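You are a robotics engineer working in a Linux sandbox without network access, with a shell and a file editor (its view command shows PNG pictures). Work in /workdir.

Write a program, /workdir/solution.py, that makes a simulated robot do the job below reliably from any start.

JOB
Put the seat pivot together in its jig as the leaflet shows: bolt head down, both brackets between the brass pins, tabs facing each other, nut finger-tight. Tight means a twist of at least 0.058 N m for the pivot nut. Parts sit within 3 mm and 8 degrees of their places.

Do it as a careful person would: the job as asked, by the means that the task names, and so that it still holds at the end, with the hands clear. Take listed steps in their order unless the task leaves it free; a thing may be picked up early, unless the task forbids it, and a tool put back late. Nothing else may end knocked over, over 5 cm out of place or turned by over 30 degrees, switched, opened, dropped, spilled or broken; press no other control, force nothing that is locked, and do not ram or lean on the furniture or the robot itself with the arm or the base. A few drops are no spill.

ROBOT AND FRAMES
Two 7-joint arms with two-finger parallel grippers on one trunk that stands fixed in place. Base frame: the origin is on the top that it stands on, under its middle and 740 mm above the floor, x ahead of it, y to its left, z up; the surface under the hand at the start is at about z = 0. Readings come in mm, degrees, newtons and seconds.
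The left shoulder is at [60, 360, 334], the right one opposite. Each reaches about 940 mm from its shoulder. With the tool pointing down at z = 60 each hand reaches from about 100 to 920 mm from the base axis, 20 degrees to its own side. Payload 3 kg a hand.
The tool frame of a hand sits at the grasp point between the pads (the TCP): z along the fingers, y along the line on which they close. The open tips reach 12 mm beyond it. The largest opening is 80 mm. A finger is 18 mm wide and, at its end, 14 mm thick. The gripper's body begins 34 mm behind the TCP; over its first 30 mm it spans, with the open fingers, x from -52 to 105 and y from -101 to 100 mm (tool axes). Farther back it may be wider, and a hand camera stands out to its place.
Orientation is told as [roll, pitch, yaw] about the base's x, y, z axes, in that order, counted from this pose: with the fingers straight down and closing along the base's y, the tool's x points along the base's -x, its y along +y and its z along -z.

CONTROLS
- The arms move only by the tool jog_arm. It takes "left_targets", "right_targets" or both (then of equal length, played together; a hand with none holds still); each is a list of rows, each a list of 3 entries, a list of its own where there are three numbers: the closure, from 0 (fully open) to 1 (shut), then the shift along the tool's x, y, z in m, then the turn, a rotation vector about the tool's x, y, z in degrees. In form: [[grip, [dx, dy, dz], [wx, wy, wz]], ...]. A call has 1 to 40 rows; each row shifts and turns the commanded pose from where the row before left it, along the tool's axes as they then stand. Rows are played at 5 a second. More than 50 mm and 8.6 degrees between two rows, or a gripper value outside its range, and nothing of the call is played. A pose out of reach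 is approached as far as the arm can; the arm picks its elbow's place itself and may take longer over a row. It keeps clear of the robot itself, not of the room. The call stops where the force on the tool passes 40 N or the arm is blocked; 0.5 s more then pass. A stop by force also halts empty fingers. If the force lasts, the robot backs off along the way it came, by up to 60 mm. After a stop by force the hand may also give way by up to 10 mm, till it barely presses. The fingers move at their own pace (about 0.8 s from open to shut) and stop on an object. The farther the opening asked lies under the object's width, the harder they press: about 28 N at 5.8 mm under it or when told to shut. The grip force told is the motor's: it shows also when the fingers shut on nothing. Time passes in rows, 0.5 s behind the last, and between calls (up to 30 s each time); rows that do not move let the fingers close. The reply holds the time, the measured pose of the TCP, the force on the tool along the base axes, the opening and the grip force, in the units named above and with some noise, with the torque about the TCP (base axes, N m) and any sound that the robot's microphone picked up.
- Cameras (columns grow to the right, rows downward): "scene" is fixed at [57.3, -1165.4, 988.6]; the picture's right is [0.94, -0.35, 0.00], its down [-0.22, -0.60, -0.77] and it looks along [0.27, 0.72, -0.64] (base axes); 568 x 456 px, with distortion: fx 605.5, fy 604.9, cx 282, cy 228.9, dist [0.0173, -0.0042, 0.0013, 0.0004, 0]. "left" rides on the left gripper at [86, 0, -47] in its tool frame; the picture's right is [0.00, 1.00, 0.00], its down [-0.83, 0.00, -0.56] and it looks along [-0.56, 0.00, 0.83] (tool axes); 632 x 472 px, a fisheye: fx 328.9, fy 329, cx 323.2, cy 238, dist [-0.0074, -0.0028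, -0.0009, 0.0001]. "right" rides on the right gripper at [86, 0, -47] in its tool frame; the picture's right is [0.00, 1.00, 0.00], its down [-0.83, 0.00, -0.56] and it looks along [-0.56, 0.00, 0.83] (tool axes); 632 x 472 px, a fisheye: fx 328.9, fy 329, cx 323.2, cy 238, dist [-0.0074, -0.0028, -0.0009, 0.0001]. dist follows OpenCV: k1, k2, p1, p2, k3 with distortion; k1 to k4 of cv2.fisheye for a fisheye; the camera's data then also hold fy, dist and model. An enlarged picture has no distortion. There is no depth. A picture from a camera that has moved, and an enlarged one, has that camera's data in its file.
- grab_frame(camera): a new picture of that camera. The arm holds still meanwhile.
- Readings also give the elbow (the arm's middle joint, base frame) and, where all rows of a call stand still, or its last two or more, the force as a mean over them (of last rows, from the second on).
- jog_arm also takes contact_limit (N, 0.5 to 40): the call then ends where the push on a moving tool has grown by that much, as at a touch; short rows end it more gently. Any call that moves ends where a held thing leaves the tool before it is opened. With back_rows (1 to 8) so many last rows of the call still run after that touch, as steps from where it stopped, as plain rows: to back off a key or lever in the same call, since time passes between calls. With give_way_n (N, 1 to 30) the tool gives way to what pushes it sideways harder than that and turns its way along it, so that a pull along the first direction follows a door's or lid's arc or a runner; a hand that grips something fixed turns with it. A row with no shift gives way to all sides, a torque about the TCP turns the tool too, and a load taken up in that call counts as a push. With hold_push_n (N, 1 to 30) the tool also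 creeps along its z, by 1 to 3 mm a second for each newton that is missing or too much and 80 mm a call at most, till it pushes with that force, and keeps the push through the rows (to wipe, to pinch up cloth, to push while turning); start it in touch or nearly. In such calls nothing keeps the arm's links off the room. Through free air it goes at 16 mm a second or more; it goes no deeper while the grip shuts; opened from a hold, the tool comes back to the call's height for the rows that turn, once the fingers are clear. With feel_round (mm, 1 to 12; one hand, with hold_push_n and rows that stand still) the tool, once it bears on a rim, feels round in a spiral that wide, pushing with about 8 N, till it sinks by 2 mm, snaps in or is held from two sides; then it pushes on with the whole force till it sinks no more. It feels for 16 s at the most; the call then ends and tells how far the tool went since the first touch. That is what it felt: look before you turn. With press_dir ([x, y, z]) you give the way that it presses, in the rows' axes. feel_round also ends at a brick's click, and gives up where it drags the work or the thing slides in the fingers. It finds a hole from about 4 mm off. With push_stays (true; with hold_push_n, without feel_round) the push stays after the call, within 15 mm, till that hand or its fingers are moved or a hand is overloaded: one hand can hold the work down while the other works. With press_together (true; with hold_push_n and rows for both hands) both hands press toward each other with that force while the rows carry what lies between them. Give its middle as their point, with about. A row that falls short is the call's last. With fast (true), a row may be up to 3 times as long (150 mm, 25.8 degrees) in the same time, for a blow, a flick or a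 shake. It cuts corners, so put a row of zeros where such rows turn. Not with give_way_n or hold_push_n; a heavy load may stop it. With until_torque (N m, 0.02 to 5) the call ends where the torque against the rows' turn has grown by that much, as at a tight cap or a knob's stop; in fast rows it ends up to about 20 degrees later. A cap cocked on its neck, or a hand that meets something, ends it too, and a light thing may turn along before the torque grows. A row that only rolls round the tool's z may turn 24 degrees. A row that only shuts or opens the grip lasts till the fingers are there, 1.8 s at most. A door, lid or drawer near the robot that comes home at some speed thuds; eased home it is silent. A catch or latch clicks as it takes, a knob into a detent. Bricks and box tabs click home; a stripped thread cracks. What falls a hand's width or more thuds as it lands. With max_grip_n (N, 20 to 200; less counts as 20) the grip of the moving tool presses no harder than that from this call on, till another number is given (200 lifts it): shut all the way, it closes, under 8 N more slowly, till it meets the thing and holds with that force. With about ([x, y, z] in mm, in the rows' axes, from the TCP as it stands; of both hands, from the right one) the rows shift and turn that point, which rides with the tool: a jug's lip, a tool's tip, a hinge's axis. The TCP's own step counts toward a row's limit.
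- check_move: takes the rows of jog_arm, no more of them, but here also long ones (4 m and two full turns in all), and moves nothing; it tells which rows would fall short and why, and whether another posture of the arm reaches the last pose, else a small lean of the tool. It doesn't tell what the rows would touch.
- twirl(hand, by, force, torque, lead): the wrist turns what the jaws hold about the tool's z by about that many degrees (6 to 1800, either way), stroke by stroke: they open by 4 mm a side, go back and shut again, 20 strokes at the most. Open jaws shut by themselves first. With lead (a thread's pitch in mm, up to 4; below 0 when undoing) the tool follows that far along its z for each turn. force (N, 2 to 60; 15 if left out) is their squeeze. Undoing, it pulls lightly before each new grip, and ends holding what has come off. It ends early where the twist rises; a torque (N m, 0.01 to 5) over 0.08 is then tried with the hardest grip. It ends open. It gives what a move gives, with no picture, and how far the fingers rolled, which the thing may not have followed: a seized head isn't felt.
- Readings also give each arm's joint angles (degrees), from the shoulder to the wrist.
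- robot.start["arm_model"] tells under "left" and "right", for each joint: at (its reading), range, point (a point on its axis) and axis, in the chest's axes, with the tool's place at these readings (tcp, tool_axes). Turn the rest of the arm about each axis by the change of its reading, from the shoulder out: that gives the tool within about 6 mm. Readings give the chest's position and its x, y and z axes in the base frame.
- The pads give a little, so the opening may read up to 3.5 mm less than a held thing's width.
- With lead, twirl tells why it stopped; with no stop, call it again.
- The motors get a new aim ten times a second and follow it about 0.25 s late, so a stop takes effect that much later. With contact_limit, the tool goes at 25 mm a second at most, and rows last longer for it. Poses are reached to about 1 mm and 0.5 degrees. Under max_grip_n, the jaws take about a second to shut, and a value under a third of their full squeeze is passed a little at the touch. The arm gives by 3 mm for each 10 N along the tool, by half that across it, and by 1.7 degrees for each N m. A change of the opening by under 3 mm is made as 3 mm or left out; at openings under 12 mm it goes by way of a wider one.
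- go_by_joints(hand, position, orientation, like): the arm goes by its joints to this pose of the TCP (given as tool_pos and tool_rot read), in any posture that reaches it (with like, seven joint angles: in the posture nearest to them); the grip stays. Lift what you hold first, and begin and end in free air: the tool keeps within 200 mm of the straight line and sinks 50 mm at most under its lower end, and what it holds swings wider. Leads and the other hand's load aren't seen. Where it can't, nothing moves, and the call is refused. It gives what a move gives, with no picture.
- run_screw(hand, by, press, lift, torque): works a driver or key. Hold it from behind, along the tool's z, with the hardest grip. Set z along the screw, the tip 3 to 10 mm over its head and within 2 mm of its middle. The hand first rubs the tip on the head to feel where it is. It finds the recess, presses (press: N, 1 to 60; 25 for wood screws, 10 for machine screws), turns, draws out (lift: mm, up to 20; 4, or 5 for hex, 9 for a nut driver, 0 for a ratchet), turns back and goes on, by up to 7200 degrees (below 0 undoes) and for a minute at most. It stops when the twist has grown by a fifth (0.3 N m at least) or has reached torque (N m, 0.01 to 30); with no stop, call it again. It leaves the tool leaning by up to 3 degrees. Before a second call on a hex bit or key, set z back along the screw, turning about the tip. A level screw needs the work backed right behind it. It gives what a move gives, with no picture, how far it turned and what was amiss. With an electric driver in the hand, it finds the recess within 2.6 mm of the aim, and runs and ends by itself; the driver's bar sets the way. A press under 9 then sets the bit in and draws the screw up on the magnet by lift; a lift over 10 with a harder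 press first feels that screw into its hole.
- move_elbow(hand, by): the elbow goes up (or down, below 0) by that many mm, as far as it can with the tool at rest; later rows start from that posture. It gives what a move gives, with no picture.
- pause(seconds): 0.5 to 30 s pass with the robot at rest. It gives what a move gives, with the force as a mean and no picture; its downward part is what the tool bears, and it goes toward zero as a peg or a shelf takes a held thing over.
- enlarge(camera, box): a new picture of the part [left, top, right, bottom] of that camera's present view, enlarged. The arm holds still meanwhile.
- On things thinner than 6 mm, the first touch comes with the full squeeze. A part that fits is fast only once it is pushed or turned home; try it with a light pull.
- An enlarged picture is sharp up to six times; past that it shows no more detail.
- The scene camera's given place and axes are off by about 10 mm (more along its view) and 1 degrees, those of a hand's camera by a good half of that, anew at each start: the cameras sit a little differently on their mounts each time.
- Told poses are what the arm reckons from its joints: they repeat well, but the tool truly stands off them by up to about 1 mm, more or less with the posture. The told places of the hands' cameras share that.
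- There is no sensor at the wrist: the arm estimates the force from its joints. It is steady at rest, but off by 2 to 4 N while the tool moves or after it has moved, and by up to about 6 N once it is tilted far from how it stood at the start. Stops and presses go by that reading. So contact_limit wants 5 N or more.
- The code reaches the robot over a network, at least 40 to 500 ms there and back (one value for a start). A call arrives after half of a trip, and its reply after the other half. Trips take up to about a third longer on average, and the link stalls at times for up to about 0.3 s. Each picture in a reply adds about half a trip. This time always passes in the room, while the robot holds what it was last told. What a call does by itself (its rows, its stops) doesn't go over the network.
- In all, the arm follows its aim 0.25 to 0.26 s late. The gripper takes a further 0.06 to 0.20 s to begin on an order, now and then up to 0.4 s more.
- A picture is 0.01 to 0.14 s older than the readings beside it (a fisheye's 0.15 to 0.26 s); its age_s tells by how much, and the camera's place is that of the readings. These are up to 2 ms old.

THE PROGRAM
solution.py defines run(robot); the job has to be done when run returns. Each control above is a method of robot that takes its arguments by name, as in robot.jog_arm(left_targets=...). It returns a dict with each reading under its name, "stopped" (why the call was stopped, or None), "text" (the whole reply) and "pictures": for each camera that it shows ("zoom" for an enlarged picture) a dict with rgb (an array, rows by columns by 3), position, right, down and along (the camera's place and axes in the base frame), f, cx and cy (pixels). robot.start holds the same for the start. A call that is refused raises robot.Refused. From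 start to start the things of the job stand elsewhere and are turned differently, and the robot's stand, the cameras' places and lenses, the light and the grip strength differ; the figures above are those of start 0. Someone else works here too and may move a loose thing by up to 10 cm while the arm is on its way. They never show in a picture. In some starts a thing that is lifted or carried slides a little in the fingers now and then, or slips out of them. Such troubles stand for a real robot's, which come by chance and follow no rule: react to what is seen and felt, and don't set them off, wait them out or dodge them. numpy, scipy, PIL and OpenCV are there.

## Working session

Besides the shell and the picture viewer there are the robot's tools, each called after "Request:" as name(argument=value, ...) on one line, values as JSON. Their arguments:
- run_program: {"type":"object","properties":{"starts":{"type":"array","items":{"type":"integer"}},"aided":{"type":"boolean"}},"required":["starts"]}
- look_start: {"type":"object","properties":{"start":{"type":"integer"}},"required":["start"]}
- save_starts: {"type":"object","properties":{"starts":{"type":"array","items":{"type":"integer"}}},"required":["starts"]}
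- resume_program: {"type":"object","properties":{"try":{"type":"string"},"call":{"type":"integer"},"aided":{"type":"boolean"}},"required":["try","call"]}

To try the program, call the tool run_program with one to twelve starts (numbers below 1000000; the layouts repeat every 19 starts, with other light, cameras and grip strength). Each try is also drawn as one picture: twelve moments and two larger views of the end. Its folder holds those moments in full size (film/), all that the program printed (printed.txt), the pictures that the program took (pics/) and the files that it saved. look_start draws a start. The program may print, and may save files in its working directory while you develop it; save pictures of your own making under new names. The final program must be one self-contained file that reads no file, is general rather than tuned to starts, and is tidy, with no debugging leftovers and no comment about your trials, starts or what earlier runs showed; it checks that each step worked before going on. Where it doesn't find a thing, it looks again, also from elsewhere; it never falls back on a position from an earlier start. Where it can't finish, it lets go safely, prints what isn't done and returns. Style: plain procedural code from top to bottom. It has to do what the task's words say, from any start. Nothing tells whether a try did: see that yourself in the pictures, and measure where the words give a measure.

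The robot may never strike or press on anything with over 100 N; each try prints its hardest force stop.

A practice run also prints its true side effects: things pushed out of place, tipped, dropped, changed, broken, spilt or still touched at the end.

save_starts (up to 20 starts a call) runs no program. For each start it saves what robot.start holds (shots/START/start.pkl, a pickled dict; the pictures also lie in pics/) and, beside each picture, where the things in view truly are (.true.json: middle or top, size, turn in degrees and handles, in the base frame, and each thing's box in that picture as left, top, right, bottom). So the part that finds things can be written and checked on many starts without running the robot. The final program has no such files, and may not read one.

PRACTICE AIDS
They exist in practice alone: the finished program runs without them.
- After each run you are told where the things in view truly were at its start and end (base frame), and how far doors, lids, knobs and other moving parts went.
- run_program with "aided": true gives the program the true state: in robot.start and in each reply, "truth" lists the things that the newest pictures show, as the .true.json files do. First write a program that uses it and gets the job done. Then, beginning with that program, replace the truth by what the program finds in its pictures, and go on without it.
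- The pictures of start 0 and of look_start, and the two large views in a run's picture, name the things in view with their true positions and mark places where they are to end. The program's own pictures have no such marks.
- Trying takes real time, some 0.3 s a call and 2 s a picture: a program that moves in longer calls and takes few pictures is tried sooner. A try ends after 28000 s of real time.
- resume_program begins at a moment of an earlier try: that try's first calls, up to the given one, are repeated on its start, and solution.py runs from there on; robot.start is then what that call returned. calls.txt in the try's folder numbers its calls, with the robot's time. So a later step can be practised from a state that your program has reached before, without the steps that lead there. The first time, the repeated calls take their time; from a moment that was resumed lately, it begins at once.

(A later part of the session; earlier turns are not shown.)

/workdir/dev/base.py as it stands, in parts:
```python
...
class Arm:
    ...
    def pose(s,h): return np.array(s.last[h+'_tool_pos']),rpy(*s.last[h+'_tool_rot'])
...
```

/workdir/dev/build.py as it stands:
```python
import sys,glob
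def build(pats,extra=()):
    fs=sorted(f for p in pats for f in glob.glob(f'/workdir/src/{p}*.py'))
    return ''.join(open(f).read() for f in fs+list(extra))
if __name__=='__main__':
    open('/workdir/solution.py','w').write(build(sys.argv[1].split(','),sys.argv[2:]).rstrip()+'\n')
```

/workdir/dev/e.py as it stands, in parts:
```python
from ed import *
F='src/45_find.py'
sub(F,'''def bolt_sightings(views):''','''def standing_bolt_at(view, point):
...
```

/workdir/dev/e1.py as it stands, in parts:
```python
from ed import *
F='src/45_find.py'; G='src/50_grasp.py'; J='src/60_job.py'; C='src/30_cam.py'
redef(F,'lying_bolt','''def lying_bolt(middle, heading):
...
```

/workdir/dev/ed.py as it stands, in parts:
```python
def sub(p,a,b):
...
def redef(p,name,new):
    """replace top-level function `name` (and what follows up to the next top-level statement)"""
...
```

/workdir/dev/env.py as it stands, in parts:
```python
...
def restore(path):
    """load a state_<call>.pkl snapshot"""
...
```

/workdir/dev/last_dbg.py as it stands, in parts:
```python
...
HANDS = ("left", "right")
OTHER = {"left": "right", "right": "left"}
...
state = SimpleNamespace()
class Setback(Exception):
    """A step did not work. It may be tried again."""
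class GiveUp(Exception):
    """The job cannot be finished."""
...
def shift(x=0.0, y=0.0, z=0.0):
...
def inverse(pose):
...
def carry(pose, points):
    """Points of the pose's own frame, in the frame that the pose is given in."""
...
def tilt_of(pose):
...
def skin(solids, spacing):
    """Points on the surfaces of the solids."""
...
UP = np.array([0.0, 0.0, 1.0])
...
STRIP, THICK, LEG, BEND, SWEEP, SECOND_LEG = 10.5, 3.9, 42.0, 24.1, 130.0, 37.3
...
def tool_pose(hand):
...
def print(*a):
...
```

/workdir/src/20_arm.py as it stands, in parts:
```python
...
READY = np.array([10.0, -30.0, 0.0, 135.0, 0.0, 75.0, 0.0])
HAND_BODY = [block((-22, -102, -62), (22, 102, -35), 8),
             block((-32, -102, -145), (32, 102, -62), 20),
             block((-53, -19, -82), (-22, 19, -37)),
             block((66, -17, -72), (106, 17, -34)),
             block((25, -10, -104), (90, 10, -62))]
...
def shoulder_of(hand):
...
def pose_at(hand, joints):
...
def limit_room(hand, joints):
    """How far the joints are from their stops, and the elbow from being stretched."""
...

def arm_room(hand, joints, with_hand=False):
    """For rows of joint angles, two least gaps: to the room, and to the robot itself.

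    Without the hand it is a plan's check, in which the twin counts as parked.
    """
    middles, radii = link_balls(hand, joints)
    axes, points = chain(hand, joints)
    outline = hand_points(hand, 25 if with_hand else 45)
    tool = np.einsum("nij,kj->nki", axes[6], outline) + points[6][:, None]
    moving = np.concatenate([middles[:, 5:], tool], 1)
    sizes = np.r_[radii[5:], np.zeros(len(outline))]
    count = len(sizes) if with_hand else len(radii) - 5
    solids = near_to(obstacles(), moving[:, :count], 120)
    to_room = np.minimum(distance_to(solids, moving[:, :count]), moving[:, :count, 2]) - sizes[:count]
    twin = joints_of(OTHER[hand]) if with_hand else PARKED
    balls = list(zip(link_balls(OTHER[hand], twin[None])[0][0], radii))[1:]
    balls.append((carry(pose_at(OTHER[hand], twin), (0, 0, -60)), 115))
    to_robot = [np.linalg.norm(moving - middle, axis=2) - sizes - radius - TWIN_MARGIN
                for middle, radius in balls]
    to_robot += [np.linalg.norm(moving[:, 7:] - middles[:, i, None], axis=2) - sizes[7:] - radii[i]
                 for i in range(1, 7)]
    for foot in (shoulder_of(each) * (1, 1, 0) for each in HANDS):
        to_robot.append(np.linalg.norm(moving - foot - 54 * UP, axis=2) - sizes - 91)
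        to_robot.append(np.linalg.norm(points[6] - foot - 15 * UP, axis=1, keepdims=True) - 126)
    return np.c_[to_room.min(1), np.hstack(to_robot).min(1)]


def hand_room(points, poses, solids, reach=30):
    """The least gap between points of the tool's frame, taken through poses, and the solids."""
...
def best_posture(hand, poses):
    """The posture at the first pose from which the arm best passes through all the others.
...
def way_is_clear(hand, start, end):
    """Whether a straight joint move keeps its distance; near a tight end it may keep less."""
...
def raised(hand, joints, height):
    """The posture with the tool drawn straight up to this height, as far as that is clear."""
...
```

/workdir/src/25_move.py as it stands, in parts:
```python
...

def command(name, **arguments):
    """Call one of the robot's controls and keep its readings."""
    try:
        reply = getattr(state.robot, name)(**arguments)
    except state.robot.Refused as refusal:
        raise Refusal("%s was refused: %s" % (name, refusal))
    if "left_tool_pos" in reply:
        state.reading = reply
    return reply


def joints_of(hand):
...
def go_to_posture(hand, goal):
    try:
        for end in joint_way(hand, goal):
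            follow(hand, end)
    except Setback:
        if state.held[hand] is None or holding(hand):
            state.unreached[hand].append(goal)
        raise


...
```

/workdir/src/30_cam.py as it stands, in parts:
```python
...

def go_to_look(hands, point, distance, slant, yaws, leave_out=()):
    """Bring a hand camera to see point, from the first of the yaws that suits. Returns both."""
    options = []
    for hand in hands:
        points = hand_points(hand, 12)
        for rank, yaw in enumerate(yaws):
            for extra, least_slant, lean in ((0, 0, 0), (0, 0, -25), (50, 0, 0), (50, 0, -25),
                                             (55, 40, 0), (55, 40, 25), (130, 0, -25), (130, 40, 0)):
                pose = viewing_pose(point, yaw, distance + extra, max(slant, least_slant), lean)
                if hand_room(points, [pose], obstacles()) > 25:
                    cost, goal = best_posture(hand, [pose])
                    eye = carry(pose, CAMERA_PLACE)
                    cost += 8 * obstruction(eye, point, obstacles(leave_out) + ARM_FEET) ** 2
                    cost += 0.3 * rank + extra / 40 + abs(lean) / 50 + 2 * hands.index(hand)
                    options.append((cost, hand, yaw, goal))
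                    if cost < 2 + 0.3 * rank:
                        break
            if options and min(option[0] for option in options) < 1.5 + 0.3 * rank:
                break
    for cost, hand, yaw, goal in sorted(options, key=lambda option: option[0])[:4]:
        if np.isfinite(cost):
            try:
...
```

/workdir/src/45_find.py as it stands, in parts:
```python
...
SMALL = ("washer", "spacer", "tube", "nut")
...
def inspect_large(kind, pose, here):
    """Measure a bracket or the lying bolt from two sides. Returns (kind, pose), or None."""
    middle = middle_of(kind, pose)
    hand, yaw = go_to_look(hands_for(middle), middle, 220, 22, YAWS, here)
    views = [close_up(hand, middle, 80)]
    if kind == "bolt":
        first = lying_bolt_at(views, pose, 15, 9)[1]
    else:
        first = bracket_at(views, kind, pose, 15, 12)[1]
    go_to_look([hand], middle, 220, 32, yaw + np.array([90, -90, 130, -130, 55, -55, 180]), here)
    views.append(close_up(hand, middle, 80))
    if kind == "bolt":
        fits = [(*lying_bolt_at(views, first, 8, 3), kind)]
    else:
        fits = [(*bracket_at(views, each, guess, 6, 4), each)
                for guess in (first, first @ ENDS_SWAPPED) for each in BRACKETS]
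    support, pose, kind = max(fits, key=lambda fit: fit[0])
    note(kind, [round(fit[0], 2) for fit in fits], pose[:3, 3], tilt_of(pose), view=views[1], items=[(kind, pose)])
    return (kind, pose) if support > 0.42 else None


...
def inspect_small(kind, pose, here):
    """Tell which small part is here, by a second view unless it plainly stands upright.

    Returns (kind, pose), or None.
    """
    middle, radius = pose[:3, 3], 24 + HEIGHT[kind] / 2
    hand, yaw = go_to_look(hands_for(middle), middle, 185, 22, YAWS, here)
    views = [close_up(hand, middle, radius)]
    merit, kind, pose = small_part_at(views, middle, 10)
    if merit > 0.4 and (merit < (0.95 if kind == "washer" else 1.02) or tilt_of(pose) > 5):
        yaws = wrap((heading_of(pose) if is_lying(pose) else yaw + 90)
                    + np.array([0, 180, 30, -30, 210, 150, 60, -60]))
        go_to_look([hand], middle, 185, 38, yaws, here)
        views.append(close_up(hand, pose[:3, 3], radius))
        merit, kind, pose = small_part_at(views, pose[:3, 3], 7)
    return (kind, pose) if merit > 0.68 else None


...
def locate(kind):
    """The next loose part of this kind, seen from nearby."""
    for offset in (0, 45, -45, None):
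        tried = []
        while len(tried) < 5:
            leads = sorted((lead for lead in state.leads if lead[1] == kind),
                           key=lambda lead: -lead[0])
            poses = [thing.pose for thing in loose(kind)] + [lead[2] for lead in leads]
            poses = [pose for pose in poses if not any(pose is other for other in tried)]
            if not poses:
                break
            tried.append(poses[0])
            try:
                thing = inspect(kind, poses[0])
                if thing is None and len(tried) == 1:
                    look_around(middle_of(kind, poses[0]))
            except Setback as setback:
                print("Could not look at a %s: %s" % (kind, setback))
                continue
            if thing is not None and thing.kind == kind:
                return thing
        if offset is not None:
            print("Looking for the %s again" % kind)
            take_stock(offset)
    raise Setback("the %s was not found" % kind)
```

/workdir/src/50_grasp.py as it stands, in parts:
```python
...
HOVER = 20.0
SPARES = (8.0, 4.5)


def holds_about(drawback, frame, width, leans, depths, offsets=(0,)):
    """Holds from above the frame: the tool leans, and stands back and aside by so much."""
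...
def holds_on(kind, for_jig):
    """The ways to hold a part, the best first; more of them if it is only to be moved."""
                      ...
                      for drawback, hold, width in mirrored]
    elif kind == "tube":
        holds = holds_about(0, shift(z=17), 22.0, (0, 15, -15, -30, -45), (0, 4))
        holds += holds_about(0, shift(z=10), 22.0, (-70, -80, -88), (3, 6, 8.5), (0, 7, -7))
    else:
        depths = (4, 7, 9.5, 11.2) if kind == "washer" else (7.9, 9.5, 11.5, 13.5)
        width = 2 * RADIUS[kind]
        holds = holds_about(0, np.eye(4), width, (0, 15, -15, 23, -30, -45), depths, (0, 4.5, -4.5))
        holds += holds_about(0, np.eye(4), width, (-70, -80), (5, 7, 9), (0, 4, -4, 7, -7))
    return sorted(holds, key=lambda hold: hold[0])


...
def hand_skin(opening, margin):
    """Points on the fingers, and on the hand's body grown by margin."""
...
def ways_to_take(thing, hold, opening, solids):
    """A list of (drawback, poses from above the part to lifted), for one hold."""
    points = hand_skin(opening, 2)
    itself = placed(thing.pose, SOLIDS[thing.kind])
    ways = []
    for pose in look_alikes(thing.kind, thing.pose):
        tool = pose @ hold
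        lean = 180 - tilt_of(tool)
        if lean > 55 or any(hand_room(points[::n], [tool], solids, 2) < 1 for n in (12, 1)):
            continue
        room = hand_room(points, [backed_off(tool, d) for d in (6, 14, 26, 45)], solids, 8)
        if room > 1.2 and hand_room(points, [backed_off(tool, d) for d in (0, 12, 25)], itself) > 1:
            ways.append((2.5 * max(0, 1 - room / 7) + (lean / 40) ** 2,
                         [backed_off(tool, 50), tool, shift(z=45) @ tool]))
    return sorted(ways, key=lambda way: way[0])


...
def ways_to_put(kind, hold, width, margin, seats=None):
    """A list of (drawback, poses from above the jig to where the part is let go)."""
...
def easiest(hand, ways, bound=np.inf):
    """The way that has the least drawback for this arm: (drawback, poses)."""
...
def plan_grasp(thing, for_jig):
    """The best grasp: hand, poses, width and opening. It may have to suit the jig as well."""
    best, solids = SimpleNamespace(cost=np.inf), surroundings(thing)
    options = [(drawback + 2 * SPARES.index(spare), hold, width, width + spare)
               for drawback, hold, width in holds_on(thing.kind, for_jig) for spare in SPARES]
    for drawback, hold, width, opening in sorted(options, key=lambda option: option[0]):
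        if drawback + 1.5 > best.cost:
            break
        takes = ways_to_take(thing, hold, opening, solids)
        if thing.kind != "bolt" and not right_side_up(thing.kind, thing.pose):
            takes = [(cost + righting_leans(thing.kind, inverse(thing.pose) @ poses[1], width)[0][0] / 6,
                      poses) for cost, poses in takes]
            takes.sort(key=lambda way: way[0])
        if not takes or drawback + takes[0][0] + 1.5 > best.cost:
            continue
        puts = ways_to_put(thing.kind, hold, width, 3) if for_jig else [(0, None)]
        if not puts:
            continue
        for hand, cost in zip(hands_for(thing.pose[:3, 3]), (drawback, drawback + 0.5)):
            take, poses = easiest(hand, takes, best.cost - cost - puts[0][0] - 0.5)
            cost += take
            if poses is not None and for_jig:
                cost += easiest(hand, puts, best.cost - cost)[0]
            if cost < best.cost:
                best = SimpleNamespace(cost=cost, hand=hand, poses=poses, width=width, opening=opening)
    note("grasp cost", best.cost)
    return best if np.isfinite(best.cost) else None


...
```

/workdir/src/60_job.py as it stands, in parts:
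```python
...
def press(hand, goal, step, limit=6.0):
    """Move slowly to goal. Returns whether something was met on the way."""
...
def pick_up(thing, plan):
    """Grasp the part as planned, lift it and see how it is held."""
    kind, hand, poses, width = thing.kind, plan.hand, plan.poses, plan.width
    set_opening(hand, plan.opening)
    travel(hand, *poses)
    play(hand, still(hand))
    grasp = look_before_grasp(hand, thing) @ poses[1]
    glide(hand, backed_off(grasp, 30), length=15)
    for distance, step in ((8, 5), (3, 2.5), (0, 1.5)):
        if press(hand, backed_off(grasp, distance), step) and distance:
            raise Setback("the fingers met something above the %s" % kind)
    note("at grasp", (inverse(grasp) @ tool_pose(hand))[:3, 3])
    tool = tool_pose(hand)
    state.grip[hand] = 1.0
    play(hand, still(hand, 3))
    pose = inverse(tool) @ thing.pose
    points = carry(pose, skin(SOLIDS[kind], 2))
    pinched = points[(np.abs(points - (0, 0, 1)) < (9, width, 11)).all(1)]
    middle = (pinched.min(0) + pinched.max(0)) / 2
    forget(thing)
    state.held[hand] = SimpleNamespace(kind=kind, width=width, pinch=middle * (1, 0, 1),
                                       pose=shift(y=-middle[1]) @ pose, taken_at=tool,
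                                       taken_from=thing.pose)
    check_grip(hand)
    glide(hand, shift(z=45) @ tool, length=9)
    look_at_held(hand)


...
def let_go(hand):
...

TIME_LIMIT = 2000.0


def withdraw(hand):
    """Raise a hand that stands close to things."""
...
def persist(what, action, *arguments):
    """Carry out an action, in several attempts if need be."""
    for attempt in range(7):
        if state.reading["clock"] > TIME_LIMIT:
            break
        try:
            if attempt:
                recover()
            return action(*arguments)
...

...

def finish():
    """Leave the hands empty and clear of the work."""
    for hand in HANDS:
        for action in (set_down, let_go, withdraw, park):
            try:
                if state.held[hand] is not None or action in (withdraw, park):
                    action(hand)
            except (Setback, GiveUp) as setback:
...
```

```bash
cd /workdir/dev && cat ed.py && cat > p.py <<'E'
from ed import *
redef('src/20_arm.py','joint_way','''def searched_way(hand, start, goal):
    """Grow clear joint moves from both postures until they meet; then leave out the detours."""
    random, trees = np.random.default_rng(int(state.reading["clock"])), ([[start]], [[goal]])
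    for trial in range(1200):
        own, other = trees[trial % 2], trees[1 - trial % 2]
        aim = start + random.random() * (goal - start)
        aim[1:6] += random.random() * (READY - aim)[1:6]
        aim += random.normal(0, 25 * min(1, trial / 20), 7)
        path = min(own, key=lambda each: np.linalg.norm(each[-1] - aim))
        via = path[-1] + (aim - path[-1]) * min(1, random.uniform(15, 90) / np.abs(aim - path[-1]).max())
        if (limit_room(hand, via) > 3 and (pose_at(hand, via)[:3, 3] < (600, 800, 650)).all()
                and arm_room(hand, via[None], with_hand=True).min() > 30
                and way_is_clear(hand, path[-1], via)):
            own.append(path + [via])
            rest = min(other, key=lambda each: np.linalg.norm(each[-1] - via))
            if way_is_clear(hand, via, rest[-1]):
                break
    else:
        raise Setback("no clear way for the %s arm" % hand)
    whole = (own[-1] + rest[::-1])[::-1 if trial % 2 else 1]
    kept = [0]
    while kept[-1] < len(whole) - 1:
        kept.append(next(i for i in range(len(whole) - 1, 0, -1)
                         if i == kept[-1] + 1 or way_is_clear(hand, whole[kept[-1]], whole[i])))
    return [whole[i] for i in kept]


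def joint_way(hand, goal):
    """Postures that lead to goal by clear, straight joint moves, no higher than need be."""
    start = joints_of(hand)
    if way_is_clear(hand, start, goal):
        return [goal]
    for height in (150, 200, 260, 330):
        ends = [raised(hand, joints, height) for joints in (start, goal)]
        if way_is_clear(hand, *ends):
            return ends + [goal]
    return searched_way(hand, *ends) + [goal]
''')
sub('src/20_arm.py','''    for foot in (shoulder_of(each) * (1, 1, 0) for each in HANDS):
        to_robot.append(np.linalg.norm(moving - foot - 54 * UP, axis=2) - sizes - 91)
        to_robot.append(np.linalg.norm(points[6] - foot - 15 * UP, axis=1, keepdims=True) - 126)
''','''    to_robot += [gap_to_feet(moving, 54, 91) - sizes, gap_to_feet(points[6][:, None], 15, 126)]
''')
sub('src/20_arm.py','''def arm_room(''','''def gap_to_feet(points, height, radius):
    """How far points are from a ball at this height in either arm's foot."""
    feet = [shoulder_of(hand) * (1, 1, 0) + height * UP for hand in HANDS]
    return np.minimum(*(np.linalg.norm(points - foot, axis=-1) for foot in feet)) - radius


def arm_room(''')
sub('src/50_grasp.py','''        if lean > 55 or any(hand_room(points[::n], [tool], solids, 2) < 1 for n in (12, 1)):
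            continue
''','''        if lean > 55:
            continue
        to_feet = min(gap_to_feet(carry(tool, outline), 54, 91).min(), gap_to_feet(tool[:3, 3], 15, 126))
        if to_feet < 8 or any(hand_room(points[::n], [tool], solids, 2) < 1 for n in (12, 1)):
            continue
''')
sub('src/50_grasp.py','''    points = hand_skin(opening, 2)
    itself''','''    points, outline = hand_skin(opening, 2), skin(HAND_BODY, 25)
    itself''')
sub('src/50_grasp.py','''ways.append((2.5 * max(0, 1 - room / 7) + (lean / 40) ** 2,''','''ways.append((2.5 * max(0, 1 - room / 7) + max(0, 8 - to_feet / 2) + (lean / 40) ** 2,''')
sub('src/50_grasp.py','''    options = [(drawback + 2 * SPARES.index(spare), hold, width, width + spare)
               for drawback, hold, width in holds_on(thing.kind, for_jig) for spare in SPARES]
    for drawback, hold, width, opening in sorted(options, key=lambda option: option[0]):
        if drawback + 1.5 > best.cost:
            break
        takes = ways_to_take(thing, hold, opening, solids)
''','''    # Close to an arm's foot, a finger may have to sweep the part to the middle as they shut.
    may_sweep = thing.kind in SMALL and gap_to_feet(thing.pose[:3, 3], 0, 150) < 0
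    approaches = [(2 * rank, spare, 0) for rank, spare in enumerate(SPARES)]
    approaches += [(1, 2 * SWEEP + SPARES[0], side * SWEEP) for side in (1, -1) if may_sweep]
    options = [(drawback + extra, hold, width, width + spare, aside)
               for drawback, hold, width in holds_on(thing.kind, for_jig)
               for extra, spare, aside in approaches]
    for drawback, hold, width, opening, aside in sorted(options, key=lambda option: option[0]):
        if drawback + 1.5 > best.cost:
            break
        takes = ways_to_take(thing, hold @ shift(y=aside), opening, solids)
''')
sub('src/50_grasp.py','SPARES = (8.0, 4.5)\n','SPARES = (8.0, 4.5)\nSWEEP = 20.0\n')
sub('src/50_grasp.py','''        holds += holds_about(0, np.eye(4), width, (-70, -80)''','''        holds += holds_about(2, np.eye(4), width, (23,), depths[-1:], (6,))
        holds += holds_about(0, np.eye(4), width, (-70, -80)''')
sub('src/60_job.py','< (9, width, 11)).all(1)]','< (9, plan.opening / 2 + 4, 11)).all(1)]')
sub('src/30_cam.py','''def go_to_look(hands, point, distance, slant, yaws, leave_out=()):
    """Bring a hand camera to see point, from the first of the yaws that suits. Returns both."""
    options = []
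    for hand in hands:
''','''def go_to_look(hands, point, distance, slant, yaws, leave_out=(), preference=2):
    """Bring a hand camera to see point, from the first of the yaws that suits. Returns both.

    The first of the hands is favoured by so much.
    """
    options = []
    for hand in hands:
        if any(option[0] < preference + 1 for option in options):
            break
''')
sub('src/30_cam.py','2 * hands.index(hand)','preference * hands.index(hand)')
sub('src/45_find.py','''    go_to_look([hand], middle, 220, 32, yaw + np.array([90, -90, 130, -130, 55, -55, 180]), here)
''','''    yaws = yaw + np.array([90, -90, 130, -130, 55, -55, 180])
    hand = go_to_look([hand, OTHER[hand]], middle, 220, 32, yaws, here, 8)[0]
''')
sub('src/45_find.py','''        go_to_look([hand], middle, 185, 38, yaws, here)
''','''        hand = go_to_look([hand, OTHER[hand]], middle, 185, 38, yaws, here, 8)[0]
''')
sub('src/45_find.py','''            tried.append(poses[0])
''','''            tried.append(poses[0])
            check_time()
''')
sub('src/60_job.py','''TIME_LIMIT = 2000.0


''','')
sub('src/60_job.py','''        if state.reading["clock"] > TIME_LIMIT:
            break
''','''        check_time()
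''')
sub('src/25_move.py','''def command(''','''TIME_LIMIT = 2400.0


def check_time():
    if state.reading["clock"] > TIME_LIMIT:
        raise GiveUp("it takes too long")


def command(''')
E
python3 p.py && cat > t.py <<'E'
from env import *
restore('036_start39/state_392.pkl')
h='right'; held=state.held[h]; kind=held.kind
poses=easiest(h,ways_to_put(kind,inverse(held.pose),held.width,0,None))[1]
cost,goal=best_posture(h,poses)
for c in (1,2,3,4):
    state.reading['clock']=c
    t=time.time(); w=joint_way(h,goal); print(round(time.time()-t,1),[(x.round().astype(int).tolist(),pose_at(h,x)[:3,3].round().tolist()) for x in w[1:-2]])
restore('036_start53/state_286.pkl')
th=[t for t in state.things if t.kind=='spacer' and not t.fitted][0]
for p in ((180.0,-322.7),(182,-322),(178,-323)):
    th.pose=shift(*p,5.5); t=time.time(); pl=plan_grasp(th,True); 
    if pl: T=pl.poses[1]; print(round(time.time()-t),pl.hand,pl.opening,(inverse(T)@th.pose)[:3,3],180-tilt_of(T),np.linalg.norm(T[:2,3]-(60,-360)),gap_to_feet(carry(T,skin(HAND_BODY,25)),54,91).min())
E
python3 t.py
```

```text
def sub(p,a,b):
    p='/workdir/'+p; s=open(p).read(); assert s.count(a)==1,(p,a,s.count(a)); open(p,'w').write(s.replace(a,b))
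def redef(p,name,new):
    """replace top-level function `name` (and what follows up to the next top-level statement)"""
    import re
    p='/workdir/'+p; s=open(p).read(); m=re.search(r'^(@cache\n)?def %s\(.*?(?=^\S(?<!\))|\Z)'%name,s,re.S|re.M); assert m,name
    open(p,'w').write(s[:m.start()]+(new.strip('\n')+'\n\n\n' if new.strip() else '')+s[m.end():])
2.7 [([43, 36, -83, 161, 60, 47, -125], [238.0, -609.0, 82.0]), ([14, -8, -90, 160, 32, 83, -148], [227.0, -500.0, 172.0])]
5.7 [([65, 65, -98, 167, 87, 102, -107], [307.0, -471.0, 130.0]), ([55, -1, -64, 161, 60, 98, -103], [287.0, -202.0, 225.0])]
1.8 [([61, 46, -103, 158, 38, 85, -82], [221.0, -523.0, 165.0]), ([16, -29, -51, 140, -32, 59, -185], [406.0, -647.0, 316.0])]
2.2 [([36, 20, -97, 167, 23, 48, -129], [120.0, -577.0, 88.0]), ([11, -46, -35, 137, 23, 93, -180], [359.0, -421.0, 481.0])]
grasp cost 9.440623733422132
6 left 65.8 [-4.5 20.  13.5] 22.99999999999997 144.792066934471 16.422768103730945
grasp cost 8.7443866056702
7 left 65.8 [ 0.  20.  13.5] 22.99999999999997 143.61936845888866 15.69077378585115
grasp cost 10.37459425379682
4 left 65.8 [-4.5 20.  13.5] 22.99999999999997 142.82588481120462 14.50892057751311
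```

```bash
cd /workdir/dev && cat > p.py <<'E'
from ed import *
sub('src/20_arm.py','''        if (limit_room(hand, via) > 3 and (pose_at(hand, via)[:3, 3] < (600, 800, 650)).all()
                and arm_room''','''        place, floor = pose_at(hand, via)[:3, 3], min(160, pose_at(hand, path[-1])[2, 3])
        if (limit_room(hand, via) > 3 and (place < (600, 800, 650)).all() and place[2] > floor
                and arm_room''')
sub('src/60_job.py','''def finish():
    """Leave the hands empty and clear of the work."""
    for hand in HANDS:
        for action in (set_down, let_go, withdraw, park):
            try:
                if state.held[hand] is not None or action in (withdraw, park):
''','''def lower_here(hand):
    """Lower the held part onto whatever is under it, and let go."""
    press(hand, shift(z=12 - tool_pose(hand)[2, 3]) @ tool_pose(hand), 4)
    let_go(hand)


def finish():
    """Leave the hands empty and clear of the work."""
    for hand in HANDS:
        for action in (set_down, lower_here, withdraw, park):
            try:
                if state.held[hand] is not None or action in (withdraw, park):
''')
E
python3 p.py && sed -i '/^restore(.036_start53/,$d' t.py && python3 t.py; cd ..; python3 dev/build.py 0,1,2,3,4,5,6 dev/dbg.py; cat drops.json
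```

```text
3.8 [([58, 56, -89, 165, 66, 43, -115], [213.0, -649.0, 136.0]), ([14, -8, -90, 160, 32, 83, -148], [227.0, -500.0, 172.0])]
7.4 [([65, 65, -98, 167, 87, 102, -107], [307.0, -471.0, 130.0]), ([55, -1, -64, 161, 60, 98, -103], [287.0, -202.0, 225.0])]
2.3 [([61, 46, -103, 158, 38, 85, -82], [221.0, -523.0, 165.0]), ([16, -29, -51, 140, -32, 59, -185], [406.0, -647.0, 316.0])]
9.1 [([73, 55, -76, 155, 15, 91, -76], [189.0, -478.0, 167.0]), ([63, -3, -71, 159, 13, 92, -129], [203.0, -325.0, 177.0])]
{"19":[0,3,8],"22":[0,1,5,8],"24":[0,2,7,8]}
```

Request:
run_program(starts=[39,53,47,34,58,45,48,49,50,51], aided=true)

```text
start 39: the program ran to its end; ended at 309 s after 155 calls; force stops 0; side effects: none; picture: runs/038_start39/film.png
truly, at the start (base frame, mm): pivot bolt middle [345.0, 169.0, 58.0], turned -116.0 degrees; lower hinge bracket middle [246.0, -337.0, 36.0], turned -107.0 degrees; leather pivot washer middle [303.0, 189.0, 18.0], turned -116.0 degrees; pivot spacer middle [241.0, 311.0, 6.0], turned 7.0 degrees; pivot tube middle [144.0, -134.0, 24.0], turned -67.0 degrees; pivot spacer middle [186.0, -79.0, 6.0], turned -89.0 degrees; leather pivot washer middle [280.0, 140.0, 18.0], turned -116.0 degrees; upper hinge bracket middle [190.0, -561.0, 4.0], turned 49.0 degrees; leaflet middle [488.0, -266.0, 133.0], turned -92.0 degrees
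truly, at the end (base frame, mm): pivot bolt middle [270.0, -130.0, 61.0], turned 151.0 degrees; lower hinge bracket middle [247.0, -337.0, 36.0], turned -107.0 degrees; leather pivot washer middle [303.0, 189.0, 18.0], turned -116.0 degrees; pivot spacer middle [241.0, 311.0, 6.0], turned 7.0 degrees; pivot tube middle [144.0, -134.0, 24.0], turned -67.0 degrees; pivot spacer middle [186.0, -79.0, 6.0], turned -89.0 degrees; leather pivot washer middle [280.0, 140.0, 18.0], turned -116.0 degrees; upper hinge bracket middle [190.0, -561.0, 4.0], turned 49.0 degrees
Not done (gave up on the lower bracket). Still to be fitted: lower bracket, washer, spacer, tube, spacer, washer, upper bracket, nut.

start 53: the program ran to its end; ended at 286 s after 140 calls; force stops 0; side effects: none; picture: runs/038_start53/film.png
truly, at the start (base frame, mm): pivot bolt middle [280.0, 138.0, 58.0], turned -122.0 degrees; lower hinge bracket middle [372.0, -399.0, 36.0], turned -76.0 degrees; leather pivot washer middle [242.0, 163.0, 18.0], turned -122.0 degrees; pivot spacer middle [181.0, -322.0, 6.0], turned -70.0 degrees; pivot tube middle [251.0, 239.0, 24.0], turned 134.0 degrees; pivot spacer middle [234.0, -112.0, 6.0], turned 153.0 degrees; leather pivot washer middle [212.0, 116.0, 18.0], turned -122.0 degrees; upper hinge bracket middle [386.0, -583.0, 5.0], turned -121.0 degrees; pivot nut middle [214.0, 26.0, 13.0], turned -122.0 degrees; leaflet middle [524.0, -85.0, 133.0], turned -89.0 degrees
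truly, at the end (base frame, mm): pivot bolt middle [320.0, -180.0, 61.0], turned 151.0 degrees; lower hinge bracket middle [372.0, -399.0, 36.0], turned -76.0 degrees; leather pivot washer middle [242.0, 163.0, 18.0], turned -122.0 degrees; pivot spacer middle [181.0, -322.0, 6.0], turned -70.0 degrees; pivot tube middle [251.0, 239.0, 24.0], turned 134.0 degrees; pivot spacer middle [234.0, -112.0, 6.0], turned 153.0 degrees; leather pivot washer middle [212.0, 116.0, 18.0], turned -122.0 degrees; upper hinge bracket middle [386.0, -583.0, 5.0], turned -121.0 degrees; pivot nut middle [214.0, 26.0, 13.0], turned -122.0 degrees; bracket rest middle [379.0, -469.0, 21.0], turned -76.0 degrees; leaflet middle [524.0, -85.0, 133.0], turned -89.0 degrees
CRASH

start 47: the program ran to its end; ended at 299 s after 157 calls; force stops 0; side effects: none; picture: runs/038_start47/film.png
truly, at the start (base frame, mm): pivot bolt middle [267.0, 292.0, 58.0], turned -69.0 degrees; lower hinge bracket middle [276.0, -300.0, 36.0], turned -110.0 degrees; leather pivot washer middle [225.0, 275.0, 18.0], turned -69.0 degrees; pivot spacer middle [447.0, -45.0, 6.0], turned -77.0 degrees; pivot tube middle [283.0, -64.0, 34.0], turned -60.0 degrees; pivot spacer middle [449.0, 75.0, 6.0], turned -135.0 degrees; leather pivot washer middle [245.0, 224.0, 18.0], turned -69.0 degrees; upper hinge bracket middle [216.0, -498.0, 7.0], turned 112.0 degrees; pivot nut middle [367.0, 27.0, 5.0], turned -98.0 degrees; leaflet middle [586.0, -138.0, 133.0], turned -93.0 degrees; hardware board middle [276.0, 215.0, 15.0], turned -69.0 degrees
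truly, at the end (base frame, mm): pivot bolt middle [320.0, -80.0, 61.0], turned -150.0 degrees; lower hinge bracket middle [277.0, -300.0, 36.0], turned -110.0 degrees; leather pivot washer middle [225.0, 275.0, 18.0], turned -69.0 degrees; pivot spacer middle [447.0, -45.0, 6.0], turned -77.0 degrees; pivot tube middle [283.0, -64.0, 34.0], turned -60.0 degrees; pivot spacer middle [449.0, 75.0, 6.0], turned -135.0 degrees; leather pivot washer middle [245.0, 224.0, 18.0], turned -69.0 degrees; upper hinge bracket middle [216.0, -498.0, 7.0], turned 111.0 degrees; pivot nut middle [367.0, 27.0, 5.0], turned -98.0 degrees
Not done (gave up on the lower bracket). Still to be fitted: lower bracket, washer, spacer, tube, spacer, washer, upper bracket, nut.

start 34: the program ran to its end; ended at 290 s after 141 calls; force stops 0; side effects: none; picture: runs/038_start34/film.png
truly, at the start (base frame, mm): pivot bolt middle [280.0, 138.0, 58.0], turned -122.0 degrees; lower hinge bracket middle [372.0, -399.0, 36.0], turned -76.0 degrees; leather pivot washer middle [242.0, 163.0, 18.0], turned -122.0 degrees; pivot spacer middle [181.0, -322.0, 6.0], turned -70.0 degrees; pivot tube middle [251.0, 239.0, 24.0], turned 134.0 degrees; pivot spacer middle [234.0, -112.0, 6.0], turned 153.0 degrees; leather pivot washer middle [212.0, 116.0, 18.0], turned -122.0 degrees; upper hinge bracket middle [386.0, -583.0, 5.0], turned -121.0 degrees; pivot nut middle [214.0, 26.0, 13.0], turned -122.0 degrees; leaflet middle [524.0, -85.0, 133.0], turned -89.0 degrees
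truly, at the end (base frame, mm): pivot bolt middle [320.0, -180.0, 61.0], turned 151.0 degrees; lower hinge bracket middle [372.0, -399.0, 36.0], turned -76.0 degrees; leather pivot washer middle [242.0, 163.0, 18.0], turned -122.0 degrees; pivot spacer middle [181.0, -322.0, 6.0], turned -70.0 degrees; pivot tube middle [251.0, 239.0, 24.0], turned 134.0 degrees; pivot spacer middle [234.0, -112.0, 6.0], turned 153.0 degrees; leather pivot washer middle [212.0, 116.0, 18.0], turned -122.0 degrees; upper hinge bracket middle [386.0, -583.0, 5.0], turned -121.0 degrees; pivot nut middle [214.0, 26.0, 13.0], turned -122.0 degrees; bracket rest middle [379.0, -469.0, 21.0], turned -76.0 degrees; leaflet middle [524.0, -85.0, 133.0], turned -89.0 degrees
CRASH

start 58: the program ran to its end; ended at 306 s after 163 calls; force stops 0; side effects: none; picture: runs/038_start58/film.png
truly, at the start (base frame, mm): pivot bolt middle [345.0, 169.0, 58.0], turned -116.0 degrees; lower hinge bracket middle [246.0, -337.0, 36.0], turned -107.0 degrees; leather pivot washer middle [303.0, 189.0, 18.0], turned -116.0 degrees; pivot spacer middle [241.0, 311.0, 6.0], turned 7.0 degrees; pivot tube middle [144.0, -134.0, 24.0], turned -67.0 degrees; pivot spacer middle [186.0, -79.0, 6.0], turned -89.0 degrees; leather pivot washer middle [280.0, 140.0, 18.0], turned -116.0 degrees; upper hinge bracket middle [190.0, -561.0, 4.0], turned 49.0 degrees; leaflet middle [488.0, -266.0, 133.0], turned -92.0 degrees
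truly, at the end (base frame, mm): pivot bolt middle [270.0, -130.0, 61.0], turned 151.0 degrees; lower hinge bracket middle [493.0, 103.0, 16.0], turned 118.0 degrees; leather pivot washer middle [303.0, 189.0, 18.0], turned -116.0 degrees; pivot spacer middle [241.0, 311.0, 6.0], turned 7.0 degrees; pivot tube middle [144.0, -134.0, 24.0], turned -67.0 degrees; pivot spacer middle [186.0, -79.0, 6.0], turned -89.0 degrees; leather pivot washer middle [280.0, 140.0, 18.0], turned -116.0 degrees; upper hinge bracket middle [190.0, -561.0, 4.0], turned 49.0 degrees; hardware board middle [294.0, 111.0, 15.0], turned -116.0 degrees; leaflet middle [488.0, -266.0, 133.0], turned -92.0 degrees
CRASH

start 45: the program ran to its end; ended at 254 s after 131 calls; force stops 0; side effects: none; picture: runs/038_start45/film.png
truly, at the start (base frame, mm): pivot bolt middle [284.0, 225.0, 58.0], turned -81.0 degrees; lower hinge bracket middle [351.0, -316.0, 36.0], turned -97.0 degrees; leather pivot washer middle [239.0, 217.0, 18.0], turned -81.0 degrees; pivot spacer middle [426.0, 165.0, 6.0], turned -161.0 degrees; pivot tube middle [427.0, 74.0, 24.0], turned -155.0 degrees; pivot spacer middle [545.0, 157.0, 6.0], turned 107.0 degrees; leather pivot washer middle [248.0, 163.0, 18.0], turned -81.0 degrees; upper hinge bracket middle [343.0, -449.0, 11.0], turned 27.0 degrees; pivot nut middle [320.0, 53.0, 13.0], turned 39.0 degrees; leaflet middle [661.0, -92.0, 133.0], turned -88.0 degrees
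truly, at the end (base frame, mm): pivot bolt middle [370.0, -130.0, 61.0], turned -151.0 degrees; lower hinge bracket middle [351.0, -316.0, 36.0], turned -97.0 degrees; leather pivot washer middle [239.0, 217.0, 18.0], turned -81.0 degrees; pivot spacer middle [426.0, 165.0, 6.0], turned -161.0 degrees; pivot tube middle [427.0, 74.0, 24.0], turned -155.0 degrees; pivot spacer middle [545.0, 157.0, 6.0], turned 107.0 degrees; leather pivot washer middle [248.0, 163.0, 18.0], turned -81.0 degrees; upper hinge bracket middle [343.0, -449.0, 11.0], turned 27.0 degrees; pivot nut middle [320.0, 53.0, 13.0], turned 39.0 degrees; bracket rest middle [333.0, -384.0, 21.0], turned -97.0 degrees; leaflet middle [661.0, -92.0, 133.0], turned -88.0 degrees
CRASH

start 48: the program ran to its end; ended at 267 s after 139 calls; force stops 0; side effects: none; picture: runs/038_start48/film.png
truly, at the start (base frame, mm): pivot bolt middle [374.0, 240.0, 58.0], turned -94.0 degrees; lower hinge bracket middle [303.0, -348.0, 36.0], turned -100.0 degrees; leather pivot washer middle [328.0, 243.0, 18.0], turned -94.0 degrees; pivot spacer middle [228.0, 104.0, 6.0], turned 14.0 degrees; pivot tube middle [126.0, 158.0, 24.0], turned 177.0 degrees; pivot spacer middle [470.0, 112.0, 6.0], turned -23.0 degrees; leather pivot washer middle [325.0, 188.0, 18.0], turned -94.0 degrees; upper hinge bracket middle [299.0, -602.0, 3.0], turned -176.0 degrees; pivot nut middle [387.0, 78.0, 13.0], turned -59.0 degrees; leaflet middle [595.0, -233.0, 133.0], turned -90.0 degrees
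truly, at the end (base frame, mm): pivot bolt middle [370.0, -130.0, 61.0], turned -150.0 degrees; lower hinge bracket middle [303.0, -348.0, 36.0], turned -100.0 degrees; leather pivot washer middle [328.0, 243.0, 18.0], turned -94.0 degrees; pivot spacer middle [228.0, 104.0, 6.0], turned 14.0 degrees; pivot tube middle [126.0, 158.0, 24.0], turned 177.0 degrees; pivot spacer middle [470.0, 112.0, 6.0], turned -23.0 degrees; leather pivot washer middle [325.0, 188.0, 18.0], turned -94.0 degrees; upper hinge bracket middle [299.0, -602.0, 3.0], turned -176.0 degrees; pivot nut middle [387.0, 78.0, 13.0], turned -59.0 degrees; bracket rest middle [281.0, -414.0, 21.0], turned -100.0 degrees; leaflet middle [595.0, -233.0, 133.0], turned -90.0 degrees
CRASH

start 49: the program ran to its end; ended at 318 s after 164 calls; force stops 0; side effects: none; picture: runs/038_start49/film.png
truly, at the start (base frame, mm): pivot bolt middle [406.0, 190.0, 58.0], turned -89.0 degrees; lower hinge bracket middle [429.0, -387.0, 36.0], turned -72.0 degrees; leather pivot washer middle [360.0, 190.0, 18.0], turned -89.0 degrees; pivot spacer middle [393.0, 292.0, 6.0], turned 129.0 degrees; pivot tube middle [188.0, 164.0, 24.0], turned 40.0 degrees; pivot spacer middle [334.0, -148.0, 16.0], turned 147.0 degrees; leather pivot washer middle [361.0, 135.0, 18.0], turned -89.0 degrees; upper hinge bracket middle [489.0, -514.0, 26.0], turned -103.0 degrees; pivot nut middle [273.0, -58.0, 5.0], turned -156.0 degrees; leaflet middle [626.0, -78.0, 133.0], turned -100.0 degrees; hardware board middle [387.0, 115.0, 15.0], turned -89.0 degrees
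truly, at the end (base frame, mm): pivot bolt middle [370.0, -130.0, 61.0], turned -150.0 degrees; lower hinge bracket middle [429.0, -387.0, 36.0], turned -72.0 degrees; leather pivot washer middle [359.0, 190.0, 18.0], turned -89.0 degrees; pivot spacer middle [393.0, 292.0, 6.0], turned 129.0 degrees; pivot tube middle [188.0, 164.0, 24.0], turned 40.0 degrees; pivot spacer middle [260.0, 31.0, 6.0], turned -33.0 degrees; leather pivot washer middle [361.0, 135.0, 18.0], turned -89.0 degrees; upper hinge bracket middle [489.0, -514.0, 26.0], turned -103.0 degrees; pivot nut middle [273.0, -58.0, 5.0], turned -156.0 degrees; bracket rest middle [441.0, -457.0, 21.0], turned -72.0 degrees; leaflet middle [626.0, -78.0, 133.0], turned -100.0 degrees
CRASH

start 50: the program ran to its end; ended at 274 s after 140 calls; force stops 0; side effects: none; picture: runs/038_start50/film.png
truly, at the start (base frame, mm): pivot bolt middle [318.0, 221.0, 58.0], turned -59.0 degrees; lower hinge bracket middle [233.0, -251.0, 36.0], turned -68.0 degrees; leather pivot washer middle [279.0, 198.0, 18.0], turned -59.0 degrees; pivot spacer middle [419.0, -271.0, 6.0], turned 57.0 degrees; pivot tube middle [212.0, -147.0, 24.0], turned 133.0 degrees; pivot spacer middle [286.0, -145.0, 6.0], turned -38.0 degrees; leather pivot washer middle [307.0, 151.0, 18.0], turned -59.0 degrees; upper hinge bracket middle [282.0, -371.0, 31.0], turned -68.0 degrees; pivot nut middle [279.0, -66.0, 5.0], turned 146.0 degrees; leaflet middle [611.0, -97.0, 133.0], turned -81.0 degrees; hardware board middle [339.0, 147.0, 15.0], turned -59.0 degrees
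truly, at the end (base frame, mm): pivot bolt middle [370.0, -130.0, 61.0], turned 28.0 degrees; lower hinge bracket middle [233.0, -251.0, 36.0], turned -68.0 degrees; leather pivot washer middle [279.0, 198.0, 18.0], turned -59.0 degrees; pivot spacer middle [419.0, -271.0, 6.0], turned 57.0 degrees; pivot tube middle [212.0, -147.0, 24.0], turned 133.0 degrees; pivot spacer middle [286.0, -145.0, 6.0], turned -38.0 degrees; leather pivot washer middle [307.0, 151.0, 18.0], turned -59.0 degrees; upper hinge bracket middle [282.0, -371.0, 31.0], turned -68.0 degrees; pivot nut middle [279.0, -66.0, 5.0], turned 146.0 degrees; bracket rest middle [250.0, -319.0, 21.0], turned -68.0 degrees; leaflet middle [611.0, -97.0, 133.0], turned -81.0 degrees
CRASH

start 51: the program ran to its end; ended at 266 s after 138 calls; force stops 0; side effects: none; picture: runs/038_start51/film.png
truly, at the start (base frame, mm): pivot bolt middle [370.0, 229.0, 58.0], turned -94.0 degrees; lower hinge bracket middle [309.0, -346.0, 36.0], turned -64.0 degrees; leather pivot washer middle [324.0, 232.0, 18.0], turned -94.0 degrees; pivot spacer middle [307.0, -186.0, 6.0], turned -61.0 degrees; pivot tube middle [198.0, 19.0, 24.0], turned -60.0 degrees; pivot spacer middle [435.0, 66.0, 6.0], turned 148.0 degrees; leather pivot washer middle [320.0, 177.0, 18.0], turned -94.0 degrees; upper hinge bracket middle [393.0, -510.0, 7.0], turned 34.0 degrees; pivot nut middle [285.0, -35.0, 5.0], turned 11.0 degrees; leaflet middle [570.0, -182.0, 133.0], turned -87.0 degrees; hardware board middle [345.0, 156.0, 15.0], turned -94.0 degrees
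truly, at the end (base frame, mm): pivot bolt middle [370.0, -130.0, 61.0], turned -150.0 degrees; lower hinge bracket middle [309.0, -346.0, 36.0], turned -64.0 degrees; leather pivot washer middle [324.0, 232.0, 18.0], turned -94.0 degrees; pivot spacer middle [307.0, -186.0, 6.0], turned -61.0 degrees; pivot tube middle [198.0, 19.0, 24.0], turned -60.0 degrees; pivot spacer middle [435.0, 66.0, 6.0], turned 148.0 degrees; leather pivot washer middle [320.0, 177.0, 18.0], turned -94.0 degrees; pivot nut middle [285.0, -35.0, 5.0], turned 11.0 degrees; bracket rest middle [331.0, -412.0, 21.0], turned -64.0 degrees; leaflet middle [570.0, -182.0, 133.0], turned -87.0 degrees
CRASH
```

```bash
cd /workdir && tail -14 runs/038_start47/notes.txt | cut -c1-170
```

```text
c130 226s  PRINT Moving the lower bracket to a better place
c134 260s [10] before grasp lower bracket 0.69 [-0.42 -0.3   0.56]
c138 266s  at grasp [ 0.18  0.   -0.07]
c142 269s [11] held lower bracket 0.48 [0.05 0.44 0.75] [0.03 0.3  0.47] 20.30
c142 269s  PRINT Setback with the lower bracket: there is no place to set the lower bracket down
c143 272s  PRINT Setback with the lower bracket: there is no place to set the lower bracket down
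c144 273s  PRINT Setback with the lower bracket: there is no place to set the lower bracket down
c145 275s  PRINT Setback with the lower bracket: there is no place to set the lower bracket down
c146 276s  PRINT Setback with the lower bracket: there is no place to set the lower bracket down
c147 278s  PRINT Setback with the lower bracket: there is no place to set the lower bracket down
c148 279s  PRINT Setback with the lower bracket: there is no place to set the lower bracket down
c148 279s  PRINT Not done (gave up on the lower bracket). Still to be fitted: lower bracket, washer, spacer, tube, spacer, washer, upper bracket, nut.
c148 279s  PRINT While clearing the left hand: there is no place to set the lower bracket down
c157 299s  END cpu 141 real 737
```

```bash
cd /workdir && grep -n "SWEEP" src/*.py | cut -c1-120; sed -i 's/SWEEP/ASIDE/g' src/50_grasp.py; cat >> dev/build.py <<'E'
if __name__=='__main__':
    import ast,collections
    src=build(sys.argv[1].split(',')); names=collections.Counter()
    for n in ast.parse(src).body:
        if isinstance(n,(ast.FunctionDef,ast.ClassDef)): names[n.name]+=1
        if isinstance(n,ast.Assign):
            for t in n.targets:
                for x in ast.walk(t):
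                    if isinstance(x,ast.Name): names[x.id]+=1
    print('dups',[k for k,v in names.items() if v>1])
E
python3 dev/build.py 0,1,2,3,4,5,6 dev/dbg.py; grep -n "ASIDE\|SWEEP" src/*.py | cut -c1-100
```

```text
src/15_shapes.py:92:STRIP, THICK, LEG, BEND, SWEEP, SECOND_LEG = 10.5, 3.9, 42.0, 24.1, 130.0, 37.3
src/15_shapes.py:94:BEND_END = LEG + np.radians(SWEEP) * BEND
src/15_shapes.py:99:    angle = np.clip(np.degrees((length - LEG) / BEND), 0, SWEEP)
src/50_grasp.py:8:SWEEP = 20.0
src/50_grasp.py:213:    approaches += [(1, 2 * SWEEP + SPARES[0], side * SWEEP) for side in (1, -1) if may_sweep]
dups ['EDGES', 'SOLIDS']
src/15_shapes.py:92:STRIP, THICK, LEG, BEND, SWEEP, SECOND_LEG = 10.5, 3.9, 42.0, 24.1, 130.0, 37.3
src/15_shapes.py:94:BEND_END = LEG + np.radians(SWEEP) * BEND
src/15_shapes.py:99:    angle = np.clip(np.degrees((length - LEG) / BEND), 0, SWEEP)
src/50_grasp.py:8:ASIDE = 20.0
src/50_grasp.py:213:    approaches += [(1, 2 * ASIDE + SPARES[0], side * ASIDE) for side in (1, -1) 
```

Request:
run_program(starts=[39,53,47], aided=true)

```text
start 39: the program ran to its end; ended at 652 s after 355 calls; force stops 0; side effects: pivot pad1 on the floor; picture: runs/039_start39/film.png
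truly, at the start (base frame, mm): pivot bolt middle [345.0, 169.0, 58.0], turned -116.0 degrees; lower hinge bracket middle [246.0, -337.0, 36.0], turned -107.0 degrees; leather pivot washer middle [303.0, 189.0, 18.0], turned -116.0 degrees; pivot spacer middle [241.0, 311.0, 6.0], turned 7.0 degrees; pivot tube middle [144.0, -134.0, 24.0], turned -67.0 degrees; pivot spacer middle [186.0, -79.0, 6.0], turned -89.0 degrees; leather pivot washer middle [280.0, 140.0, 18.0], turned -116.0 degrees; upper hinge bracket middle [190.0, -561.0, 4.0], turned 49.0 degrees; leaflet middle [488.0, -266.0, 133.0], turned -92.0 degrees
truly, at the end (base frame, mm): pivot bolt middle [270.0, -130.0, 61.0], turned 150.0 degrees; lower hinge bracket middle [308.0, -162.0, 32.0], turned -89.0 degrees; leather pivot washer middle [270.0, -130.0, 23.0], turned -25.0 degrees; pivot tube middle [270.0, -130.0, 60.0], turned -144.0 degrees; pivot spacer middle [270.0, -130.0, 89.0], turned -147.0 degrees; leather pivot washer middle [-415.0, -277.0, -737.0], turned -33.0 degrees; upper hinge bracket middle [190.0, -561.0, 4.0], turned 49.0 degrees
Not done (gave up on the washer). Still to be fitted: washer, upper bracket, nut.

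start 53: the program ran to its end; ended at 951 s after 466 calls; force stops 0; side effects: none; picture: runs/039_start53/film.png
truly, at the start (base frame, mm): pivot bolt middle [280.0, 138.0, 58.0], turned -122.0 degrees; lower hinge bracket middle [372.0, -399.0, 36.0], turned -76.0 degrees; leather pivot washer middle [242.0, 163.0, 18.0], turned -122.0 degrees; pivot spacer middle [181.0, -322.0, 6.0], turned -70.0 degrees; pivot tube middle [251.0, 239.0, 24.0], turned 134.0 degrees; pivot spacer middle [234.0, -112.0, 6.0], turned 153.0 degrees; leather pivot washer middle [212.0, 116.0, 18.0], turned -122.0 degrees; upper hinge bracket middle [386.0, -583.0, 5.0], turned -121.0 degrees; pivot nut middle [214.0, 26.0, 13.0], turned -122.0 degrees; leaflet middle [524.0, -85.0, 133.0], turned -89.0 degrees
truly, at the end (base frame, mm): pivot bolt middle [320.0, -180.0, 61.0], turned 148.0 degrees; lower hinge bracket middle [358.0, -212.0, 32.0], turned -89.0 degrees; leather pivot washer middle [320.0, -180.0, 23.0], turned -172.0 degrees; pivot spacer middle [320.0, -180.0, 89.0], turned 92.0 degrees; pivot tube middle [320.0, -180.0, 60.0], turned -153.0 degrees; leather pivot washer middle [321.0, -180.0, 97.0], turned -167.0 degrees; upper hinge bracket middle [357.0, -214.0, 88.0], turned -92.0 degrees; pivot nut middle [320.0, -180.0, 108.0], turned 143.0 degrees
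The seat pivot is assembled and its nut is tight.

start 47: the program ran to its end; ended at 898 s after 468 calls; force stops 0; side effects: none; picture: runs/039_start47/film.png
truly, at the start (base frame, mm): pivot bolt middle [267.0, 292.0, 58.0], turned -69.0 degrees; lower hinge bracket middle [276.0, -300.0, 36.0], turned -110.0 degrees; leather pivot washer middle [225.0, 275.0, 18.0], turned -69.0 degrees; pivot spacer middle [447.0, -45.0, 6.0], turned -77.0 degrees; pivot tube middle [283.0, -64.0, 34.0], turned -60.0 degrees; pivot spacer middle [449.0, 75.0, 6.0], turned -135.0 degrees; leather pivot washer middle [245.0, 224.0, 18.0], turned -69.0 degrees; upper hinge bracket middle [216.0, -498.0, 7.0], turned 112.0 degrees; pivot nut middle [367.0, 27.0, 5.0], turned -98.0 degrees; leaflet middle [586.0, -138.0, 133.0], turned -93.0 degrees; hardware board middle [276.0, 215.0, 15.0], turned -69.0 degrees
truly, at the end (base frame, mm): pivot bolt middle [320.0, -80.0, 61.0], turned -153.0 degrees; lower hinge bracket middle [358.0, -112.0, 32.0], turned -89.0 degrees; leather pivot washer middle [320.0, -80.0, 23.0], turned -5.0 degrees; pivot spacer middle [320.0, -80.0, 30.0], turned 0.0 degrees; pivot tube middle [320.0, -80.0, 60.0], turned -93.0 degrees; pivot spacer middle [320.0, -80.0, 89.0], turned -79.0 degrees; leather pivot washer middle [320.0, -80.0, 97.0], turned -144.0 degrees; upper hinge bracket middle [357.0, -113.0, 88.0], turned -91.0 degrees; pivot nut middle [320.0, -80.0, 108.0], turned -100.0 degrees
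The seat pivot is assembled and its nut is tight.
```

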